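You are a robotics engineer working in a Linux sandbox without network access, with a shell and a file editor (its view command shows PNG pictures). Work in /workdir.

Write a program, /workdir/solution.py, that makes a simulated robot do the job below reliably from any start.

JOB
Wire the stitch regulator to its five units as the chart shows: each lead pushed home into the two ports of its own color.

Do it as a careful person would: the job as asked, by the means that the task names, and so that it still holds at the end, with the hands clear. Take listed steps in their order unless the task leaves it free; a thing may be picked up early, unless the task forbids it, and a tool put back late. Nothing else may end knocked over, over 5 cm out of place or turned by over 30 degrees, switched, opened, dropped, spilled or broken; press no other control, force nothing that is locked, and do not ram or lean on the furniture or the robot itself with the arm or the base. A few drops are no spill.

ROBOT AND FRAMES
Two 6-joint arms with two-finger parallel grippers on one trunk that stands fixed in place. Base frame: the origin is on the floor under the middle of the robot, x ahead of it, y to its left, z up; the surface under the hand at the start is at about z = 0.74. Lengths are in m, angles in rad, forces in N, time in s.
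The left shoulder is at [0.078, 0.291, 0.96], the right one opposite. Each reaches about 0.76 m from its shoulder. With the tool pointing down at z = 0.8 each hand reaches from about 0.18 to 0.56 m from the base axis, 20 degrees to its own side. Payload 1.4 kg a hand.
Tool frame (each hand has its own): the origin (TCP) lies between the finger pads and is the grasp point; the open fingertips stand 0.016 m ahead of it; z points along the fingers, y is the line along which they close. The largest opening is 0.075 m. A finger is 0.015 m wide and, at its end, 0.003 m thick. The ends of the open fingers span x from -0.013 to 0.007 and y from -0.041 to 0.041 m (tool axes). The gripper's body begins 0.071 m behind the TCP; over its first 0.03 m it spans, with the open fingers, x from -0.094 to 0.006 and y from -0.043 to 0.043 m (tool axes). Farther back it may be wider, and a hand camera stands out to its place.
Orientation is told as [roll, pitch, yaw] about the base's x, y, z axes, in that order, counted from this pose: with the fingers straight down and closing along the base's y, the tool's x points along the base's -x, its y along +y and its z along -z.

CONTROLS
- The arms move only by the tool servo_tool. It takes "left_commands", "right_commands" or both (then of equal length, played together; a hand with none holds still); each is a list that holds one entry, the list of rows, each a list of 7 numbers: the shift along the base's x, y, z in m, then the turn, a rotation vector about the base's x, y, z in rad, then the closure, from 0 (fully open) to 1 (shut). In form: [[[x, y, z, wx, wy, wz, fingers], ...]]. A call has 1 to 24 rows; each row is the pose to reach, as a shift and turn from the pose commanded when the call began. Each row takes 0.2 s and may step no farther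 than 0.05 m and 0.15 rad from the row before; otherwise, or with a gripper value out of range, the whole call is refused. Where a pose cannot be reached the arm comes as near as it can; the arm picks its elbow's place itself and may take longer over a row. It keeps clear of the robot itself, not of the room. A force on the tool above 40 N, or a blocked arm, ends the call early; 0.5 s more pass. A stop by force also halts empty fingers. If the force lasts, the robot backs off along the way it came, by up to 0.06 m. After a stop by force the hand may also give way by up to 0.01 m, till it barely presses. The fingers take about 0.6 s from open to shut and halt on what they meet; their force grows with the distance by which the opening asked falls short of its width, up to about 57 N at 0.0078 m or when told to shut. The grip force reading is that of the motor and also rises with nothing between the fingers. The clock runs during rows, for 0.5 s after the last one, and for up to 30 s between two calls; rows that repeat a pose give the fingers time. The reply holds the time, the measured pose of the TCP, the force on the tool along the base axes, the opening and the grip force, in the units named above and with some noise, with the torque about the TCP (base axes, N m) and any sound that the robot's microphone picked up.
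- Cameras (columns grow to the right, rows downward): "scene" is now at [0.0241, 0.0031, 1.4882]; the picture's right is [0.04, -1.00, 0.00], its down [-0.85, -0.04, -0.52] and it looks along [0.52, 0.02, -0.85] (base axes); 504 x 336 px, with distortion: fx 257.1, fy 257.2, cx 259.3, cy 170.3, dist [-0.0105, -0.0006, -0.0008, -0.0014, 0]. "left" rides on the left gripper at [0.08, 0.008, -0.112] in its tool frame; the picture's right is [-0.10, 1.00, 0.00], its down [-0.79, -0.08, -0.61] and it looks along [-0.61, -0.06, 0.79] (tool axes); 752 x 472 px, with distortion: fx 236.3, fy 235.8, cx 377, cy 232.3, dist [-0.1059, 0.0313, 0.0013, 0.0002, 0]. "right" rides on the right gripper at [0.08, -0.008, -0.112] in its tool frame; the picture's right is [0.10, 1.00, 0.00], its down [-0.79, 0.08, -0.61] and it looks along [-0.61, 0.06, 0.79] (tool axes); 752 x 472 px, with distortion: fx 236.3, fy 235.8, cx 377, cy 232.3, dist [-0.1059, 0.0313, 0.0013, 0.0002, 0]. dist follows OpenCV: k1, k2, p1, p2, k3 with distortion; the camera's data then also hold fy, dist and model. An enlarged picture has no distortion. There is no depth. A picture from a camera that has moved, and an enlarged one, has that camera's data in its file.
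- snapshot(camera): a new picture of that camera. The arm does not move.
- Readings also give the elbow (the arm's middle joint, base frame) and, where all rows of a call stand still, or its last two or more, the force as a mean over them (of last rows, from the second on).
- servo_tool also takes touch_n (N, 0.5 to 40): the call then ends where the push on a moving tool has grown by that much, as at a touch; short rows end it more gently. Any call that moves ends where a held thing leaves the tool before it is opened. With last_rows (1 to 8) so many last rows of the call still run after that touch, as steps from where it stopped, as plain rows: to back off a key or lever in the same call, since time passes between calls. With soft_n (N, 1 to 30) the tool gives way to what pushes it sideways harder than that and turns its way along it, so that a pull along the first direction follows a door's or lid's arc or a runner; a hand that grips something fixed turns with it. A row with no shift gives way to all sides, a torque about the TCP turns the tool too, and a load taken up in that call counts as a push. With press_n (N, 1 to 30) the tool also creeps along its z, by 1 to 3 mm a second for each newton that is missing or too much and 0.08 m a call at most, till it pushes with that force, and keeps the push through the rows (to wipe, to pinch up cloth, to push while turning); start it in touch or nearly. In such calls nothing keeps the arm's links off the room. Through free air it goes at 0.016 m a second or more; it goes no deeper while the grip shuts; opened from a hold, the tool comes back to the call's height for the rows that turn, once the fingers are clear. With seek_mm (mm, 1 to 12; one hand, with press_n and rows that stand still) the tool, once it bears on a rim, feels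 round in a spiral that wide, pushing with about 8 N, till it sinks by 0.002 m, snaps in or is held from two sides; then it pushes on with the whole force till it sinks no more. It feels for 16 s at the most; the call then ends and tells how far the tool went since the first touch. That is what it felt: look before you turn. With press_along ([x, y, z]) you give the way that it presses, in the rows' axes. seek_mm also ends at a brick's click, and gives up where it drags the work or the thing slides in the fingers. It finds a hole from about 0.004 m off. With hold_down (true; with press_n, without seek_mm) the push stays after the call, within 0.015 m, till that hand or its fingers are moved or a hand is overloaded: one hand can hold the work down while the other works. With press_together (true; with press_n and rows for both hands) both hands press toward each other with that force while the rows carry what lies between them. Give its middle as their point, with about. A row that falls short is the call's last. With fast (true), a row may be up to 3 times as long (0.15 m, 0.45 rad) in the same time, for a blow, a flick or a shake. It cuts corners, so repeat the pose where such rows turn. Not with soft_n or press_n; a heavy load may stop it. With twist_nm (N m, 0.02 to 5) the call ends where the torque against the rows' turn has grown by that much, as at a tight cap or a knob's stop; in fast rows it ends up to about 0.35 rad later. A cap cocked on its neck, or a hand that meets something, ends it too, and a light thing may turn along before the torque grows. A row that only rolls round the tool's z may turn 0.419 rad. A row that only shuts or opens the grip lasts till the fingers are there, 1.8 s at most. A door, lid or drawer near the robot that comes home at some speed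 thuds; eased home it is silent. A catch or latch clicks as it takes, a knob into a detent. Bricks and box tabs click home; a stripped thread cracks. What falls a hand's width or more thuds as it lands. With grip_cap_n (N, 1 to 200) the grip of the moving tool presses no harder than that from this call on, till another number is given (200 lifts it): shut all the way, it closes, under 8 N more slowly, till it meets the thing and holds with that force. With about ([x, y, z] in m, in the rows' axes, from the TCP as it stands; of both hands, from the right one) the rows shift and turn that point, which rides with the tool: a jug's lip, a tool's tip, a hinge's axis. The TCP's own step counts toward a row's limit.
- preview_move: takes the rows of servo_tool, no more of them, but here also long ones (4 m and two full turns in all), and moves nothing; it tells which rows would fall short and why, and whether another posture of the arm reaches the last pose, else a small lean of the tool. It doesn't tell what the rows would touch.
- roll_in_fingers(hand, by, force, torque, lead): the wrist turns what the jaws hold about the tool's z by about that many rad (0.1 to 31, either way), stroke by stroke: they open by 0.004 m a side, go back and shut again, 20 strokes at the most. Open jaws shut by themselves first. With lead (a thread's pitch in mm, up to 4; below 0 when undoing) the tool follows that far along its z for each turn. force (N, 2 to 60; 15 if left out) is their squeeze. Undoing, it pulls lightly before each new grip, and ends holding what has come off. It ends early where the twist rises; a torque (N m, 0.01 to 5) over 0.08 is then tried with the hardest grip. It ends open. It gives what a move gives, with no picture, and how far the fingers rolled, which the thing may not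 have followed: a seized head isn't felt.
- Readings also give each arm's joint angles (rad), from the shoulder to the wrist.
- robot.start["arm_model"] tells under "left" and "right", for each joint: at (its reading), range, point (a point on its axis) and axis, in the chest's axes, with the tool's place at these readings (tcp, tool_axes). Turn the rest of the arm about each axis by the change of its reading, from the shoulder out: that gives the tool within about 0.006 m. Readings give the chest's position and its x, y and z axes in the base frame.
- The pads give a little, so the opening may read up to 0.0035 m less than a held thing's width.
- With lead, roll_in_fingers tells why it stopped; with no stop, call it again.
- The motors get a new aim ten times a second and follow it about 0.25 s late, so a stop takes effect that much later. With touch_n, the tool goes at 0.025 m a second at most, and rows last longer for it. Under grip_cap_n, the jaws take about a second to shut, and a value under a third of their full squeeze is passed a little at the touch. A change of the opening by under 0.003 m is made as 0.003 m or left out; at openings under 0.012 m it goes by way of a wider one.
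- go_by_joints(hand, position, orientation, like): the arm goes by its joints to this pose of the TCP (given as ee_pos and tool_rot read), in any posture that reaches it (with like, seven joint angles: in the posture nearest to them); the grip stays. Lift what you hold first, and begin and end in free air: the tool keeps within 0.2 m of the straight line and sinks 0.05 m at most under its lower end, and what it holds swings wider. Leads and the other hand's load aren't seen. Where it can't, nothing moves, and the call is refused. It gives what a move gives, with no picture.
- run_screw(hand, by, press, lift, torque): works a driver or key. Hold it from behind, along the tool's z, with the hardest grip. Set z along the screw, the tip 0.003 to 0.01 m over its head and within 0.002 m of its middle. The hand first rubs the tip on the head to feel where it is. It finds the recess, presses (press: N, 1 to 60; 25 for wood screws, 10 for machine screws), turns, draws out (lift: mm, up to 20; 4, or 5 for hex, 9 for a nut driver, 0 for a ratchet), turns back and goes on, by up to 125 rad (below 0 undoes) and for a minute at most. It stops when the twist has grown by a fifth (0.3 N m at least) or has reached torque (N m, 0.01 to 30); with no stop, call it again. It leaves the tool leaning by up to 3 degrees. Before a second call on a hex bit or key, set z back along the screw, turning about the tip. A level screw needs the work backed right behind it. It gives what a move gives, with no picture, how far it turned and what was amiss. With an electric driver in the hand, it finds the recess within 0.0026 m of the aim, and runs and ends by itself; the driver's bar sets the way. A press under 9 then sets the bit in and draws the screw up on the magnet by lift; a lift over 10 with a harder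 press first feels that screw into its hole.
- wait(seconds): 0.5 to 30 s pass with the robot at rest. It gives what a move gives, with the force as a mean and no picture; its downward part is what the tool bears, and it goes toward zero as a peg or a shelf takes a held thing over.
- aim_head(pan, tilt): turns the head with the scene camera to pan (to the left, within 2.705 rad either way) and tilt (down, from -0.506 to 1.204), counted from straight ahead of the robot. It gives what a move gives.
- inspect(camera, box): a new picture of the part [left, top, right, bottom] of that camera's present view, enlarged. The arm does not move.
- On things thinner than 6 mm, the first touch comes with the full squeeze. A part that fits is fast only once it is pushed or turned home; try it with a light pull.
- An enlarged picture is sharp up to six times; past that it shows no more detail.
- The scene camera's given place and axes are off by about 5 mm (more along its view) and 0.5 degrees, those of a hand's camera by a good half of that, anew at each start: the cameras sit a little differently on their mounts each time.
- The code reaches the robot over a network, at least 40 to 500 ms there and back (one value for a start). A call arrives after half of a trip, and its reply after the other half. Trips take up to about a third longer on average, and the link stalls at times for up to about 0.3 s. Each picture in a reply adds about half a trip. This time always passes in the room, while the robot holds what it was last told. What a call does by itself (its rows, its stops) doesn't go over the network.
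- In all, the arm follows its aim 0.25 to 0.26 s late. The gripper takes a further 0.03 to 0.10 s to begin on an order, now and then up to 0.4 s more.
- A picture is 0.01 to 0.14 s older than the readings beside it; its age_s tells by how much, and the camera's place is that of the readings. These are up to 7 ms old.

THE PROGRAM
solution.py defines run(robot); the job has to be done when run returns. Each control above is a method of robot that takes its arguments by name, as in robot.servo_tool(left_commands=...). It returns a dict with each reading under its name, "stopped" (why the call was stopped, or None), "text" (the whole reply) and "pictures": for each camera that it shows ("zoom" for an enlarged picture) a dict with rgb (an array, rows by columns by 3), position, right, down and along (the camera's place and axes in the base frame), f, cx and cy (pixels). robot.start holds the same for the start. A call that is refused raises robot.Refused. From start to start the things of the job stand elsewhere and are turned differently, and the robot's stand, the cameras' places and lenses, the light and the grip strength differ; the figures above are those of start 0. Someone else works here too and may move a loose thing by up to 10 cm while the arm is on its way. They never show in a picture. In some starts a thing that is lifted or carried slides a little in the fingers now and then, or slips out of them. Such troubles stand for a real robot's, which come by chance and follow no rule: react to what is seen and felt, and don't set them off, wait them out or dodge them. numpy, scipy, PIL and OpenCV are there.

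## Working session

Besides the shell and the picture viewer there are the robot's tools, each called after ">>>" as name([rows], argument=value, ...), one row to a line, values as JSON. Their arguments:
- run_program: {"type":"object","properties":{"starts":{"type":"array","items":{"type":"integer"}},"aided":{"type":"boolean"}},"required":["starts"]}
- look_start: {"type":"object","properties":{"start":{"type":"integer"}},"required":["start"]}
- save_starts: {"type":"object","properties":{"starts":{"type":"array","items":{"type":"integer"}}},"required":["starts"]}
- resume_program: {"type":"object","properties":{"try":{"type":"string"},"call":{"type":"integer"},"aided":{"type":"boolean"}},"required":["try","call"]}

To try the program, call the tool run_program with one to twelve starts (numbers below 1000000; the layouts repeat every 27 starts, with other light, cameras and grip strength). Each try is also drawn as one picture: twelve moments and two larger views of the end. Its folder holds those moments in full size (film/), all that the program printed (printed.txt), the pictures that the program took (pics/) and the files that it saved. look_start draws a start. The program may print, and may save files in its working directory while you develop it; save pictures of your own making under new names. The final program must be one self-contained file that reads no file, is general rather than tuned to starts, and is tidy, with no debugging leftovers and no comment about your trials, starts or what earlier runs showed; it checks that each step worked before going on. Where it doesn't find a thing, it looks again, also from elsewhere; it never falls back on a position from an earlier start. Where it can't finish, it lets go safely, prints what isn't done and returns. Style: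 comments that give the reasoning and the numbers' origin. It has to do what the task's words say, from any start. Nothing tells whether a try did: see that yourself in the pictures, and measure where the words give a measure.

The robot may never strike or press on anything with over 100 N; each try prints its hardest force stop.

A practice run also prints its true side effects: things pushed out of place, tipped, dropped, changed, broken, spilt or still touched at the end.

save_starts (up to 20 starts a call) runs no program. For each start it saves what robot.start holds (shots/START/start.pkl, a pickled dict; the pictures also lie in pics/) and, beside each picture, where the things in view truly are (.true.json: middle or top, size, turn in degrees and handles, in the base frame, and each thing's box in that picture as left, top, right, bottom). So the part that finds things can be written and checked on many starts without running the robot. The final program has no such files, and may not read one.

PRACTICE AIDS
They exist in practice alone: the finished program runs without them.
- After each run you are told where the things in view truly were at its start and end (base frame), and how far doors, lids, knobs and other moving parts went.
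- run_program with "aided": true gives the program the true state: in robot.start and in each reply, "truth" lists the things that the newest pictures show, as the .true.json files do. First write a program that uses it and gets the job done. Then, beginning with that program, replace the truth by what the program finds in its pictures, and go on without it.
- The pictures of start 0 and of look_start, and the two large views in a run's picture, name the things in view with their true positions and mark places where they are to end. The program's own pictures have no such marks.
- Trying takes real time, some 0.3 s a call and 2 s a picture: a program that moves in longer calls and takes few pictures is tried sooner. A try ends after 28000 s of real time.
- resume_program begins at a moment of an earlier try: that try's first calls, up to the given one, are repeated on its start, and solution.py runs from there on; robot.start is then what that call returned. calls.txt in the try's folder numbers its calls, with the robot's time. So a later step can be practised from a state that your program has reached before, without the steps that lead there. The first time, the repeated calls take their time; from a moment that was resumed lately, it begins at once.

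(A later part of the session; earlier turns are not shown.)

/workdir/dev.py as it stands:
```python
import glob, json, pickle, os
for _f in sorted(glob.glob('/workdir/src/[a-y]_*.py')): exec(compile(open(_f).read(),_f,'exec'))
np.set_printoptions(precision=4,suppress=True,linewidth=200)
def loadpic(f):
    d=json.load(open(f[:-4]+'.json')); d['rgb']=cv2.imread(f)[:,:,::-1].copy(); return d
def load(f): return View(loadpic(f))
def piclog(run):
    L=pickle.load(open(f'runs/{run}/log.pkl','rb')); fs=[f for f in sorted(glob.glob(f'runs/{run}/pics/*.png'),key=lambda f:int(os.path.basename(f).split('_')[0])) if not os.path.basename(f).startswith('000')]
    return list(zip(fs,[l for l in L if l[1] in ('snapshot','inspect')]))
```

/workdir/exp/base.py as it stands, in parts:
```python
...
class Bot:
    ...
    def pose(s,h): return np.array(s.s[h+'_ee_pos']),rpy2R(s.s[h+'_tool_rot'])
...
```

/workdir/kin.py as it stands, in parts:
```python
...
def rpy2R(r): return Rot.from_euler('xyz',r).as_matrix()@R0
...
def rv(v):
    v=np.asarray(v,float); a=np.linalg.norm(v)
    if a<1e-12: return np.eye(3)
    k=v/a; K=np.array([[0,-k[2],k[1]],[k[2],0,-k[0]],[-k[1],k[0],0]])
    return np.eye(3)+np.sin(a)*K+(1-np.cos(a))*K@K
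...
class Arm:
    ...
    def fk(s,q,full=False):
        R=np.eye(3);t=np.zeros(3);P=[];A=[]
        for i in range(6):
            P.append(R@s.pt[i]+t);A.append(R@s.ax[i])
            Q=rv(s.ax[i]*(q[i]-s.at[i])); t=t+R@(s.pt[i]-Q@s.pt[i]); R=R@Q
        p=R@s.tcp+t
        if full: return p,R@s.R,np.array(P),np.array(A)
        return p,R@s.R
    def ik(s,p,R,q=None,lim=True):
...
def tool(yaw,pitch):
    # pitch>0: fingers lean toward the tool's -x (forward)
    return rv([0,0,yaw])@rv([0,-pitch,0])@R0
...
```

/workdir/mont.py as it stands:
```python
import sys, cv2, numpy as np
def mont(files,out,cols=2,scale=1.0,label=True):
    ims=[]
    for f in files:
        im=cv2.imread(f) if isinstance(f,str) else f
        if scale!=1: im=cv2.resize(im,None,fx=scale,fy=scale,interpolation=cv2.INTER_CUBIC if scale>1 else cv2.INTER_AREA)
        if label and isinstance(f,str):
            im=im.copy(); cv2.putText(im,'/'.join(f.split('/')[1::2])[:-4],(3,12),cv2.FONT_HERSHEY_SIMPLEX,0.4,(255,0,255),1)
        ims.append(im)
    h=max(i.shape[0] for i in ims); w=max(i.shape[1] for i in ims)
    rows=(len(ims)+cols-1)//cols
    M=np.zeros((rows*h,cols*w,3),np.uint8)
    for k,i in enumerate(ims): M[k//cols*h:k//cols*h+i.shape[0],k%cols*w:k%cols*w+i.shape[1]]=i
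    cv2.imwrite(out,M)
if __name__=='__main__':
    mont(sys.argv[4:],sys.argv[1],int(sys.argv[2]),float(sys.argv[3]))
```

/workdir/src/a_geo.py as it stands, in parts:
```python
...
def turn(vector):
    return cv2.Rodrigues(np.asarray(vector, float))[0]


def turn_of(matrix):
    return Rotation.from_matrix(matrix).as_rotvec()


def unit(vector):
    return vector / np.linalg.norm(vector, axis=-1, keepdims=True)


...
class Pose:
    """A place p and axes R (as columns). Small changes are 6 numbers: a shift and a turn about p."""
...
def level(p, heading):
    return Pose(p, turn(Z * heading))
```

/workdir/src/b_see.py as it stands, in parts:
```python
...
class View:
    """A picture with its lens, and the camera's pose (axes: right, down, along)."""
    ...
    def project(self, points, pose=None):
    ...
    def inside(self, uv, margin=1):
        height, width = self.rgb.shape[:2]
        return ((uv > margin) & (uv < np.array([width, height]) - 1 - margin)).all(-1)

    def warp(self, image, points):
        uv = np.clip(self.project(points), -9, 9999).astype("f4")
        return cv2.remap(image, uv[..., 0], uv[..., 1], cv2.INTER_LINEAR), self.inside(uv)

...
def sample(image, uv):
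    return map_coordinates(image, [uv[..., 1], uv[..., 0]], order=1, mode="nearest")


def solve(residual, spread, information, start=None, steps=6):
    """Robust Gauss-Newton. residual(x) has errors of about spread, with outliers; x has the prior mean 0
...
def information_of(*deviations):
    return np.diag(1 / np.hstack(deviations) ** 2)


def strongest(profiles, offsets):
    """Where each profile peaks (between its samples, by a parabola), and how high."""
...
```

```bash
cd /workdir; cat > an4.py <<'EOF'
from kin import *
np.set_printoptions(precision=2,suppress=True,linewidth=200)
for run,st in (('006_start0',0),('006_start4',4)):
  d=pickle.load(open(f'shots/{st}/start.pkl','rb')); L=pickle.load(open(f'runs/{run}/log.pkl','rb'))
  for h in ('left','right'):
    A=Arm(d['arm_model'][h]); pc,Rc=np.array(d[h+'_ee_pos']),rpy2R(d[h+'_tool_rot']); qc=A.ik(pc,Rc)[0]; D=[]
    for n,name,k,r,s in L:
        if h+'_commands' not in k: continue
        row=np.array(k[h+'_commands'][0][-1]); pc=pc+row[:3]; Rc=rv(row[3:6])@Rc
        qm=A.ik(np.array(s[h][0]),rpy2R(s[h][1]),np.array(s[h][2])[J],lim=False)[0]
        q2=A.ik(pc,Rc,qm,lim=False)[0]; p,R,P,Ax=A.fk(qm,True)
        Jm=np.vstack([np.cross(Ax,p-P).T,Ax.T]); tau=Jm.T@np.r_[r[h+'_contact_force'],r[h+'_torque']]
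        D.append(np.r_[q2-qm,tau,q2-qc]); qc=q2
    D=np.array(D)
    print(run,h,'K',np.array([-np.polyfit(D[:,j],D[:,6+j],1)[0] for j in range(6)]),'corr',np.array([np.corrcoef(D[:,j],D[:,6+j])[0,1] for j in range(6)]))
    for sg in (1,-1): print('   lag',np.array([D[sg*D[:,12+j]>0.04,j].mean() for j in range(6)])*1e3,np.array([D[sg*D[:,12+j]>0.04,j].std() for j in range(6)])*1e3)
EOF
python3 an4.py
cat > src/c_plug.py <<'EOF'

# ---------------------------------------------------------------------------
# Plugs. A plug's frame: origin in the middle of its body, x toward its tip, z through its broad face.
# ---------------------------------------------------------------------------
BODY = np.array([0.015, 0.009, 0.0075])     # half sizes of the body, the same for all plugs
ROUNDING = 0.0025                           # radius of the body's edges
BOOT = 0.010                                # length of the cone that leads the cable out
# The metal tip: length, half width, half height. Black and red are round.
TIPS = {"black": (0.010, 0.0028, 0.0028), "yellow": (0.013, 0.0058, 0.004), "green": (0.013, 0.0058, 0.004),
        "blue": (0.009, 0.006, 0.0023), "red": (0.030, 0.0032, 0.0032)}
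CORNERS = np.array(list(itertools.product((-1, 1), repeat=3)), float)


def tip_corners(colour):
    length, width, height = TIPS[colour]
    return CORNERS * [length / 2, width, height] + X * (BODY[0] + length / 2)


def boot_corners(length=BOOT):
    width = np.where(CORNERS[:, :1] > 0, 0.004, 0.0022)
    return CORNERS * (X * length / 2 + width * (Y + Z)) - X * (BODY[0] + length / 2)


def covered(uv, outline, margin=0.0):
    hull = cv2.convexHull(np.float32(outline))
    return np.array([cv2.pointPolygonTest(hull, (float(u), float(v)), True) > -margin for u, v in uv], bool)


def body_outline(eye):
    """Points of the body's outline seen from eye, with the outward direction and the edge's direction."""
    core = BODY - ROUNDING
    points, outs, alongs = [], [], []
    for axis in range(3):
        i, k = (axis + 1) % 3, (axis + 2) % 3
        for a, b in itertools.product((-1, 1), repeat=2):
            corner = np.zeros(3)
            corner[i], corner[k] = a * core[i], b * core[k]
            along = np.eye(3)[axis]
            out = unit(np.cross(along, corner - eye))
            out *= np.sign(out[i] * a + out[k] * b)
            if min(out[i] * a, out[k] * b) < -0.02:
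                continue                                # this edge does not lie on the outline
            for t in np.linspace(-core[axis], core[axis], int(core[axis] / 0.0006) + 1):
                points.append(corner + t * along + ROUNDING * out)
                outs.append(out)
                alongs.append(along)
    return np.array(points), np.array(outs), np.array(alongs)


def plug_edges(view, plug, colour, reach):
    """Points of the body's outline (plug frame), the pixels found for them and the normals there."""
    eye = plug.inv()(view.pose.p)
    points, outs, alongs = body_outline(eye)
    uv = view.project(plug(points))
    pixel = view.f[0] / np.linalg.norm(eye)
    free = ~covered(uv, view.project(plug(boot_corners(BOOT + 0.004))), 0.001 * pixel)
    if eye[0] > 0:
        free &= ~covered(uv, view.project(plug(tip_corners(colour))), 0.0005 * pixel)
    points, outs, alongs = points[free], outs[free], alongs[free]
    offsets = np.arange(-reach, reach + 1e-9, 0.0001)
    lines = points[:, None] + offsets[:, None] * outs[:, None]
    # Each profile is the mean of three side by side, against the grain of the picture.
    uv = np.stack([view.project(plug(lines + s * alongs[:, None])) for s in (-0.0004, 0, 0.0004)])
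    rgb = np.log(np.stack([sample(view.rgb[..., c].astype("f4"), uv).mean(0) for c in range(3)], -1) + 15)
    slope = gaussian_filter1d(rgb, 1.5, axis=1, order=1)
    if colour == "black":
        has = None
        strength = np.abs(slope.mean(2))
        least = 0.012
    else:
        has = sample(view.map(colour), uv).mean(0)
        fall = np.maximum(-gaussian_filter1d(has, 2.5, axis=1, order=1), 0)
        strength = np.sqrt(np.linalg.norm(slope, axis=2) * fall)
        least = 0.025
    found, height = strongest(strength * np.exp(-0.5 * (offsets / reach) ** 2), offsets)
    edge = view.project(plug(points + found[:, None] * outs))
    tangent = view.project(plug(points + found[:, None] * outs + 1e-3 * alongs)) - edge
    good = view.inside(uv[1]).all(1) & (height > least)
    return points[good], edge[good], unit(tangent[:, ::-1] * [1, -1] + 1e-9)[good], len(points)


def fit_plug(view, plug, colour, deviations, bands=(0.003, 0.002, 0.001, 0.0007)):
    """Refines a plug's pose on its outline. deviations: how far the pose may be off, along and about
    the plug's axes. Returns the pose, the share of the outline that fits, and the pose's covariance."""
    def moved(x):
        return plug @ Pose(x[:3], turn(x[3:]))

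    prior = information_of(deviations)
    pixel = view.f[0] / np.linalg.norm(plug.p - view.pose.p)
    change = np.zeros(6)
    for band in bands:
        points, edge, normal, count = plug_edges(view, moved(change), colour, band)
        if len(points) < 10:
            return plug, 0.0, np.linalg.inv(prior)
        change, H, error = solve(lambda x: ((view.project(moved(x)(points)) - edge) * normal).sum(1),
                                 max(0.6, 0.2 * band * pixel), prior, change, 4)
    fit_plug.last = (points, edge, normal, error)
    return moved(change), (np.abs(error) < max(0.7, 0.0003 * pixel)).sum() / count, np.linalg.inv(H + prior)

EOF
cat >> dev.py <<'EOF'
def draw_plug(v,plug,colour,im=None,k=1):
    im=v.rgb[:,:,::-1].copy() if im is None else im
    pts=body_outline(plug.inv()(v.pose.p))[0]
    for u in v.project(plug(pts)): cv2.circle(im,tuple(int(round(a)) for a in u),0,(255,0,255),-1)
    for C in (tip_corners(colour),boot_corners()):
        cv2.polylines(im,[np.int32(cv2.convexHull(np.float32(v.project(plug(C))))*16)],True,(255,255,0),1,cv2.LINE_AA,4)
    return im
def crop(im,c,w,h=None,k=1):
    h=h or w; return cv2.resize(cv2.getRectSubPix(im,(w,h),(float(int(c[0]))+0.5,float(int(c[1]))+0.5)),None,fx=k,fy=k,interpolation=cv2.INTER_CUBIC)
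from mont import mont
EOF
cat > an5.py <<'EOF'
from dev import *
import dev
P='runs/005_start0/pics/'
S=[('023','black',(402,250),72),('030','yellow',(1118-752,268),121),('038','blue',(299,708-472),78),('045','red',(1150-752,742-472),126)]
def go():
  ims=[];R=[]
  for n,col,uv,yaw in S:
    v=load(P+n+'_zoom.png'); r=v.pose.R@np.r_[(np.array(uv)-v.centre)/v.f,1]; p=v.pose.p+r*(0.75-v.pose.p[2])/r[2]
    g=level(p,np.radians(yaw+90))
    g,s,C=fit_plug(v,g,col,[0.01]*3+[0.05,0.05,0.1]); g,s,C=fit_plug(v,g,col,[0.01]*3+[0.05,0.05,0.1],(0.001,0.0007))
    e=fit_plug.last[3]; R.append((round(s,2),np.median(abs(e)).round(2),round(g.p[2],4),np.degrees(g.R[2,:2]).round(1)))
    ims.append(crop(draw_plug(v,g,col),v.project(g([0.005,0,0])),340,380,1.3))
  return ims,R
for r in (0.0015,0.002,0.0025,0.003,0.0035):
    dev.ROUNDING=r; print(r,go()[1])
dev.ROUNDING=0.003
for L in (0.014,0.015,0.016):
    dev.BODY[0]=L; print(L,go()[1])
dev.BODY[0]=0.015
mont(go()[0],'/tmp/m.png',4)
EOF
python3 an5.py
```

```text
006_start0 left K [ 17.33 -10.61  71.39 -37.37   0.76   8.83] corr [-0.21  0.27 -0.69  0.46 -0.04 -0.56]
   lag [ 5.09 12.35  8.42  9.93  8.08  7.61] [1.52 2.37 3.64 2.15 2.56 2.03]
   lag [ -3.62 -14.51 -10.95  -8.28  -8.42  -7.74] [2.01 2.7  4.52 4.74 2.2  2.25]
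006_start0 right K [  5.54 -15.04  76.18 -17.09  -0.02   6.4 ] corr [-0.1   0.55 -0.82  0.26  0.   -0.61]
   lag [ 3.71 11.98  8.93  9.45 10.93  9.12] [2.02 3.64 4.16 4.25 1.71 2.72]
   lag [ -4.33 -10.95 -11.11 -11.42 -11.27  -9.4 ] [3.12 4.92 3.77 3.61 2.41 2.2 ]
006_start4 left K [ 13.5  -17.59  70.3  -32.8    3.18   6.71] corr [-0.19  0.45 -0.71  0.41 -0.22 -0.42]
   lag [ 4.73 13.23  7.16  6.34 10.37  5.01] [2.   2.88 5.46 5.31 2.08 3.67]
   lag [ -5.74 -14.04 -11.31  -6.11 -13.03  -5.49] [2.51 6.34 5.01 7.19 2.93 3.93]
006_start4 right K [ 23.49 -17.67  78.67 -15.03  -3.85   9.8 ] corr [-0.49  0.56 -0.8   0.21  0.36 -0.63]
   lag [ 4.85 12.    9.45  9.79  8.13  8.3 ] [2.18 4.05 4.08 3.17 2.59 3.24]
   lag [ -4.25 -12.92 -11.43 -10.82  -9.79  -9.18] [3.07 3.16 4.03 5.4  2.5  2.94]
0.0015 [(np.float64(0.84), np.float64(0.16), np.float64(0.7375), array([-0.1, -3.6])), (np.float64(0.97), np.float64(0.09), np.float64(0.7375), array([-1.5,  2.7])), (np.float64(0.86), np.float64(0.32), np.float64(0.7452), array([-3.5, -1. ])), (np.float64(1.0), np.float64(0.11), np.float64(0.7376), array([3.1, 0.9]))]
0.002 [(np.float64(0.88), np.float64(0.12), np.float64(0.7384), array([-0.9, -3.9])), (np.float64(1.0), np.float64(0.08), np.float64(0.7396), array([-1.6,  3. ])), (np.float64(0.91), np.float64(0.25), np.float64(0.7459), array([-4.3, -0.9])), (np.float64(1.0), np.float64(0.11), np.float64(0.7397), array([2.9, 1.2]))]
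0.0025 [(np.float64(0.9), np.float64(0.07), np.float64(0.7395), array([-2. , -4.3])), (np.float64(1.0), np.float64(0.06), np.float64(0.7416), array([-1.9,  3. ])), (np.float64(0.91), np.float64(0.3), np.float64(0.7465), array([-3.2, -0.7])), (np.float64(1.0), np.float64(0.07), np.float64(0.7418), array([2.6, 1.6]))]
0.003 [(np.float64(0.92), np.float64(0.09), np.float64(0.74), array([-2.8, -4.4])), (np.float64(1.0), np.float64(0.05), np.float64(0.7435), array([-2.1,  3.2])), (np.float64(0.95), np.float64(0.25), np.float64(0.747), array([-3.5, -0.7])), (np.float64(1.0), np.float64(0.06), np.float64(0.7438), array([2.4, 2. ]))]
0.0035 [(np.float64(0.93), np.float64(0.09), np.float64(0.7396), array([-1.1, -3.8])), (np.float64(1.0), np.float64(0.06), np.float64(0.7453), array([-2.5,  3. ])), (np.float64(0.97), np.float64(0.21), np.float64(0.7475), array([-3.6, -0.6])), (np.float64(1.0), np.float64(0.06), np.float64(0.7455), array([2.3, 2. ]))]
0.014 [(np.float64(0.85), np.float64(0.08), np.float64(0.7393), array([-1.3, -4. ])), (np.float64(0.95), np.float64(0.1), np.float64(0.7481), array([-6.7,  8.4])), (np.float64(1.0), np.float64(0.18), np.float64(0.7472), array([-6.4, -0.8])), (np.float64(0.93), np.float64(0.13), np.float64(0.7467), array([-0.8,  5.1]))]
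0.015 [(np.float64(0.92), np.float64(0.09), np.float64(0.74), array([-2.8, -4.4])), (np.float64(1.0), np.float64(0.05), np.float64(0.7435), array([-2.1,  3.2])), (np.float64(0.95), np.float64(0.25), np.float64(0.747), array([-3.5, -0.7])), (np.float64(1.0), np.float64(0.06), np.float64(0.7438), array([2.4, 2. ]))]
0.016 [(np.float64(0.87), np.float64(0.15), np.float64(0.7338), array([-1.2,  0.8])), (np.float64(1.0), np.float64(0.22), np.float64(0.7395), array([ 3.1, -2.8])), (np.float64(0.92), np.float64(0.19), np.float64(0.7446), array([-4.8, -2.7])), (np.float64(1.0), np.float64(0.18), np.float64(0.7408), array([ 6.9, -1.7]))]
```

View /tmp/m.png

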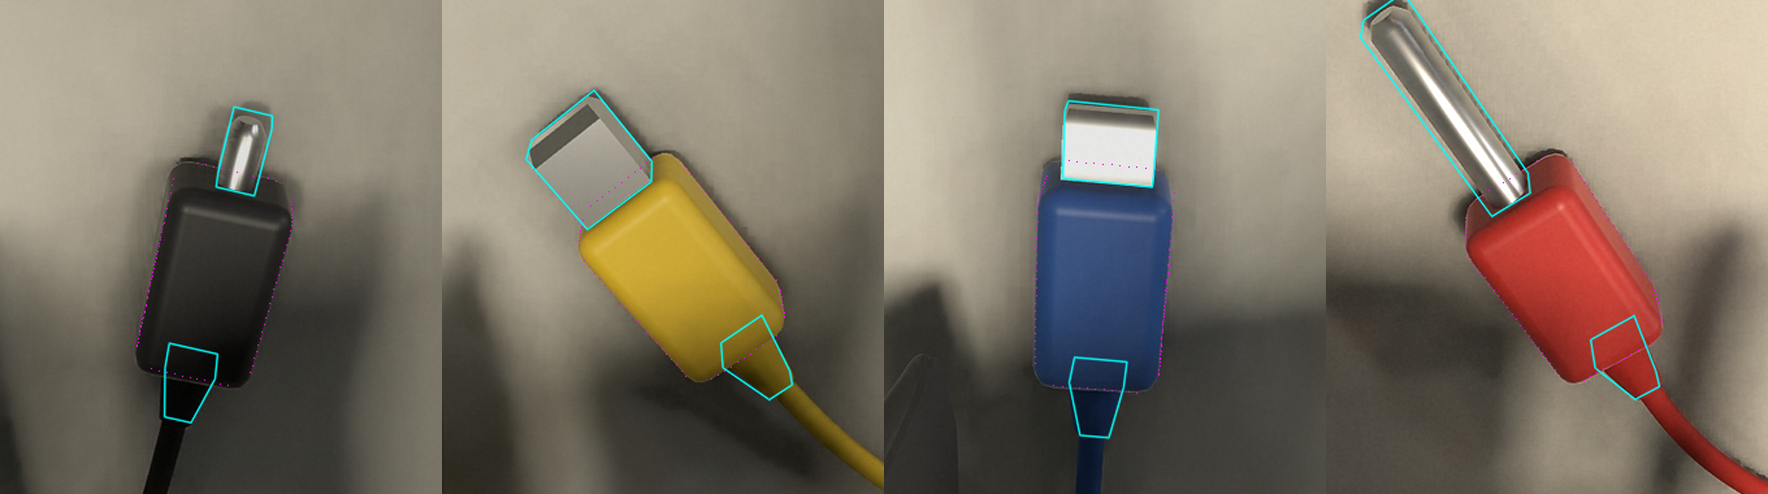

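```bash
cd /workdir; sed -i 's/^ROUNDING = 0.0025 /ROUNDING = 0.003  /' src/c_plug.py; cat > an6.py <<'EOF'
from dev import *
import kin
PL=piclog('005_start0'); ims=[]
def rect(v,T,sg,res):
    ys,zs=np.meshgrid(np.arange(-0.06,0.06,res),np.arange(0.026,-0.024,-res))
    return v.warp(v.rgb,T(np.stack([0*ys+0.006,ys*sg,zs],-1)))[0][:,:,::-1].copy()
for f,l in PL:
    if f[-12:-9] in ('030','045'):
        h=l[2]['camera']; T=Pose(l[4][h][0],kin.rpy2R(l[4][h][1])); v=load(f); print((T.inv()@v.pose).p,(T.inv()@v.pose).R)
        im=rect(v,T,1 if h=='left' else -1,0.0001)
        for k in range(0,1200,100): cv2.line(im,(k,0),(k,500),(255,0,255),1)
        for k in range(60,500,100): cv2.line(im,(0,k),(1200,k),(255,0,255),1)
        ims.append(cv2.convertScaleAbs(im,alpha=1.5))
small=[]
for s in range(14):
    d=pickle.load(open(f'shots/{s}/start.pkl','rb'))
    for h in ('left','right'):
        T=Pose(d[h+'_ee_pos'],kin.rpy2R(d[h+'_tool_rot'])); small.append(rect(View(d['pictures'][h]),T,1 if h=='left' else -1,0.0004))
mont(small,'/tmp/a.png',4); cv2.imwrite('/tmp/m.png',np.vstack(ims+[cv2.imread('/tmp/a.png')[:375]]))
EOF
python3 an6.py
```

```text
[ 0.0801  0.0074 -0.1112] [[-0.0976 -0.7882 -0.6077]
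 [ 0.9952 -0.0762 -0.0611]
 [ 0.0019 -0.6107  0.7918]]
[ 0.08   -0.0076 -0.1116] [[ 0.0965 -0.7864 -0.6102]
 [ 0.9953  0.0764  0.0589]
 [ 0.0003 -0.613   0.7901]]
```

View /tmp/m.png

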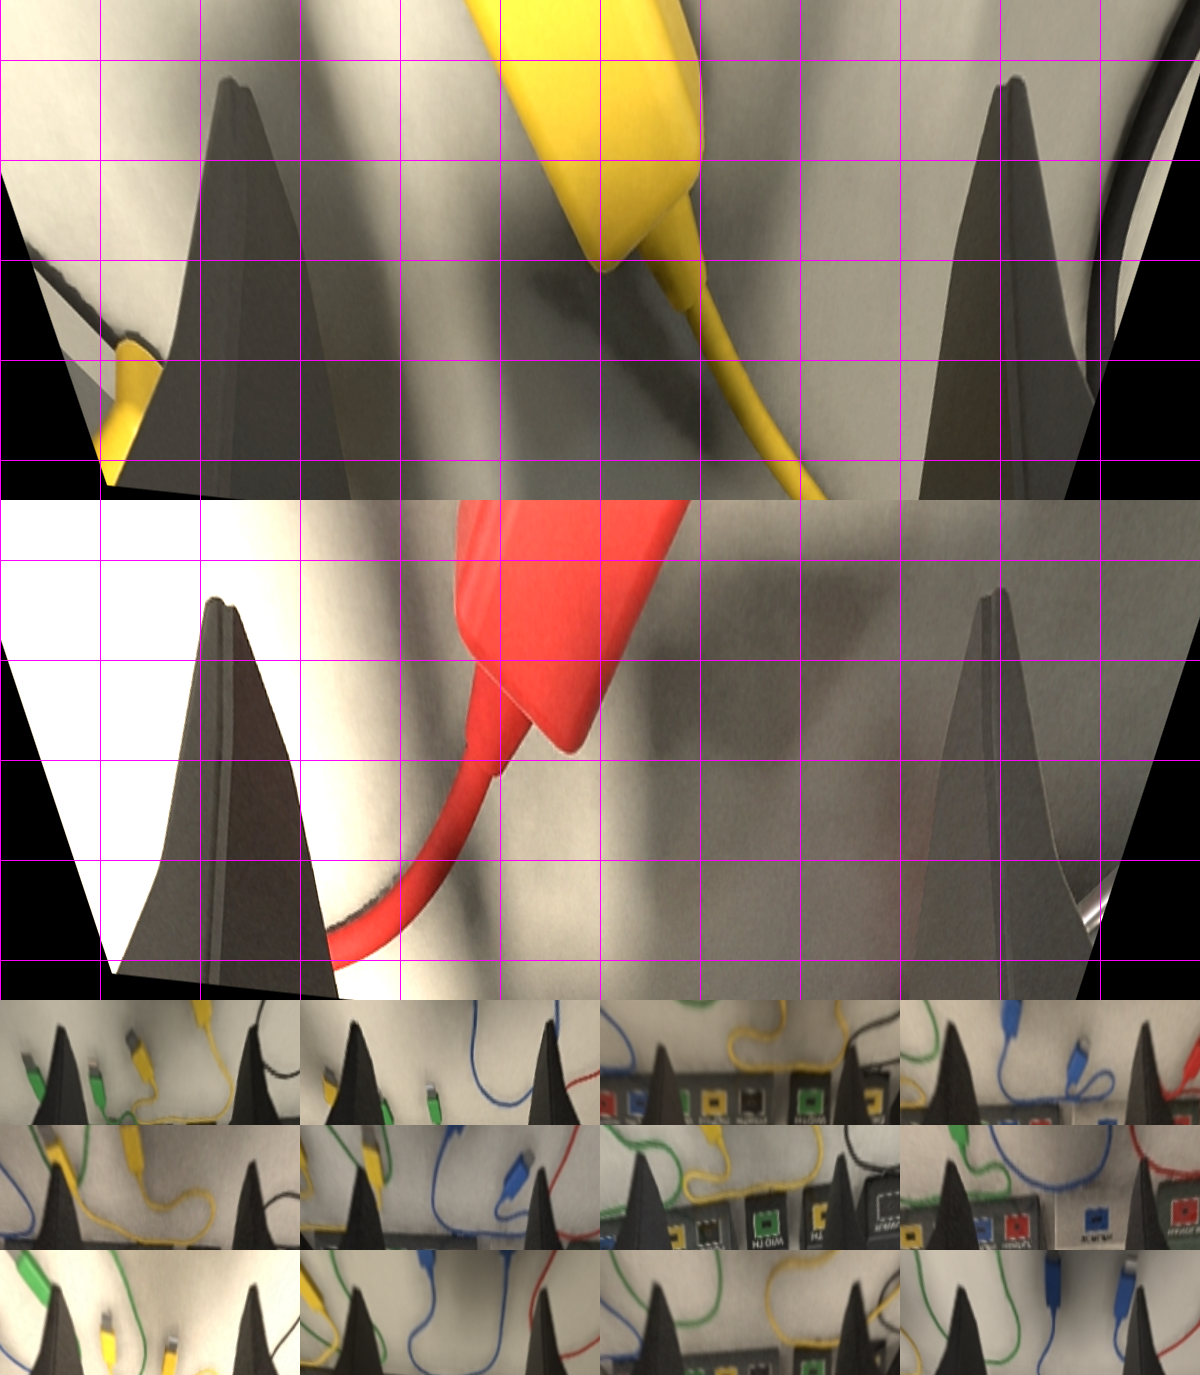

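```bash
cd /workdir; cat > src/d_fingers.py <<'EOF'

# ---------------------------------------------------------------------------
# The hand's own fingers tell where its camera really sits.
# ---------------------------------------------------------------------------
OPENING = 0.075
FINGERTIP = np.array([0.005, 0.0015, 0.0155])   # tool frame, of a shut finger: the corner that is nearest the camera


def finger_outline(side):
    """The open fingers' ends as their camera sees them: points and outward directions, tool frame.
    side is +1 for the left hand, whose camera sits toward the tool's +y, and -1 for the right."""
    points, outs = [], []
    for sign in (1, -1):
        pad = 6.0 if sign == side else 7.2      # more of the far finger's pad is in view
        lines = [((5.5, -26), (1.2, -2)), ((0.4, -0.1), (-0.4, -0.1)), ((-2.2, -2.3), (-pad, -17.4))]   # mm
        for a, b in np.array(lines):
            t = np.linspace(0, 1, max(5, int(np.linalg.norm(b - a))))[:, None]
            flat, (dy, dz) = 0.001 * (a + t * (b - a)), unit(b - a)
            points.append((FINGERTIP + Y * OPENING / 2 + np.c_[0 * t, flat]) * [1, sign, 1])
            outs.append(np.tile([0, dz * sign, -dy], (len(t), 1)))
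    return np.vstack(points), np.vstack(outs)


def fit_fingers(view, tool, side):
    """The true pose of the tool, given one that may be some mm off, and the share of the outline that fits."""
    points, outs = finger_outline(side)
    light = np.log(cv2.GaussianBlur(view.rgb.max(2).astype("f4"), (0, 0), 0.7) + 15)

    def contrast(shifts):
        inner, outer = [sample(light, view.project(tool(shifts[:, None] + points + s * outs))) for s in (-0.001, 0.001)]
        return np.clip(outer - inner, 0, 0.5).mean(1)

    span = np.arange(-0.010, 0.0101, 0.0007)
    eye = unit(tool.inv()(view.pose.p))
    shifts = np.array([a * Y + b * unit(np.cross(Y, eye)) + c * eye for a in span for b in span for c in (-0.004, 0, 0.004)])
    change = np.r_[shifts[contrast(shifts).argmax()], 0, 0, 0]

    def moved(x):
        return tool @ Pose(x[:3], turn(x[3:]))

    for band in (0.0015, 0.001, 0.0007):
        offsets = np.arange(-band, band + 1e-9, 0.0001)
        uv = view.project(moved(change)(points[:, None] + offsets[:, None] * outs[:, None]))
        found, rise = strongest(gaussian_filter1d(sample(light, uv), 1.5, axis=1, order=1), offsets)
        spot = points + found[:, None] * outs
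        edge = view.project(moved(change)(spot))
        normal = unit((view.project(moved(change)(spot + 1e-3 * np.cross(outs, X))) - edge)[:, ::-1] * [1, -1])
        good = rise > 0.02
        change, _, error = solve(lambda x: ((view.project(moved(x)(points)) - edge) * normal).sum(1)[good], 0.6,
                                 information_of([0.004] * 3, [0.005] * 3), change, 4)
    return moved(change), (np.abs(error) < 1.0).sum() / len(points)

EOF
cat > an7.py <<'EOF'
from dev import *
import kin
M={'left':[],'right':[]};E={'left':[],'right':[]}
for s in range(14):
    d=pickle.load(open(f'shots/{s}/start.pkl','rb'))
    for h in M:
        T=Pose(d[h+'_ee_pos'],kin.rpy2R(d[h+'_tool_rot'])); v=View(d['pictures'][h]); m=T.inv()@v.pose; M[h].append(np.r_[m.p,turn_of(m.R)])
        T2,sh=fit_fingers(v,T,1 if h=='left' else -1); e=T.inv()@T2; E[h].append(np.r_[e.p*1e3,np.degrees(turn_of(e.R)),sh])
for h in M: print(h,np.mean(M[h],0),np.std(M[h],0)); print(np.round(E[h],1)[:5]); print(np.mean(E[h],0),np.std(E[h],0),np.min(E[h],0)[-1])
for f,l in piclog('005_start0'):
    if f[-12:-9] in ('023','030','038','045'):
        h=l[2]['camera']; T=Pose(l[4][h][0],kin.rpy2R(l[4][h][1])); v=load(f)
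        T2,sh=fit_fingers(v,T,1 if h=='left' else -1); e=T.inv()@T2; print(h,np.r_[e.p*1e3,np.degrees(turn_of(e.R)),sh])
EOF
python3 an7.py
```

```text
left [ 0.0799  0.0079 -0.1118 -0.4962 -0.5471  1.6016] [0.0004 0.0003 0.0002 0.001  0.0008 0.001 ]
[[ 0.5  2.5  1.  -0.1  0.   0.   1. ]
 [ 0.1  2.4 -6.  -0.1 -0.2  0.2  0.7]
 [ 1.8  1.7 -5.9  0.   0.   0.1  1. ]
 [ 3.6 -3.2 -5.  -0.2 -0.1  0.5  0.9]
 [ 2.4  1.9 -5.7 -0.1 -0.   0.3  1. ]]
[ 1.1805  0.4421 -3.0455 -0.0985 -0.0347  0.3375  0.9481] [1.7286 1.9836 2.4088 0.0772 0.0655 0.1937 0.08  ] 0.7386363636363636
right [ 0.0801 -0.0078 -0.1114 -0.5327 -0.4841  1.4156] [0.0004 0.0003 0.0003 0.0014 0.0012 0.0011]
[[ 1.6 -0.9  1.   0.   0.1  0.1  1. ]
 [ 1.3  0.6  0.3 -0.   0.  -0.2  1. ]
 [-4.4  0.1  2.   0.2  0.  -0.4  1. ]
 [ 0.8  1.1 -2.7 -0.1 -0.2 -0.1  1. ]
 [-1.6  0.4 -0.8  0.1 -0.  -0.2  1. ]]
[-0.3884  0.2979  0.5203  0.0665 -0.0134 -0.205   0.9911] [2.5315 0.7677 2.6276 0.0815 0.0613 0.1645 0.0183] 0.9431818181818182
left [ 1.0618  2.3778  1.6585 -0.0328  0.078   0.1228  0.9432]
left [ 1.3754  2.2612  2.5495  0.0119 -0.0003  0.1623  0.9432]
left [ 0.6633  2.7141  1.9486 -0.1815 -0.1563 -0.1314  0.8182]
right [ 1.0772 -0.8183  1.5134 -0.193   0.3075 -0.1307  0.9205]
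```

```bash
cd /workdir; for d in runs/004_* runs/005* runs/006*; do echo $d $(stat -c '%y' $d/solution.py $d/calls.txt $d/film.png $d | cut -c12-19); done
```

```text
runs/004_start1 20:47:23 00:00:00 00:00:00 20:47:35
runs/004_start2 20:47:22 00:00:00 00:00:00 20:47:33
runs/004_start3 20:47:22 00:00:00 00:00:00 20:47:34
runs/004_start4 20:47:42 00:00:00 00:00:00 20:47:55
runs/004_start5 20:47:20 00:00:00 00:00:00 20:47:32
runs/004_start6 20:47:42 00:00:00 00:00:00 20:47:55
runs/005_start0 20:50:58 00:00:00 00:00:00 20:52:17
runs/006_start0 20:56:24 00:00:00 00:00:00 20:59:51
runs/006_start4 20:56:24 00:00:00 00:00:00 20:59:38
```

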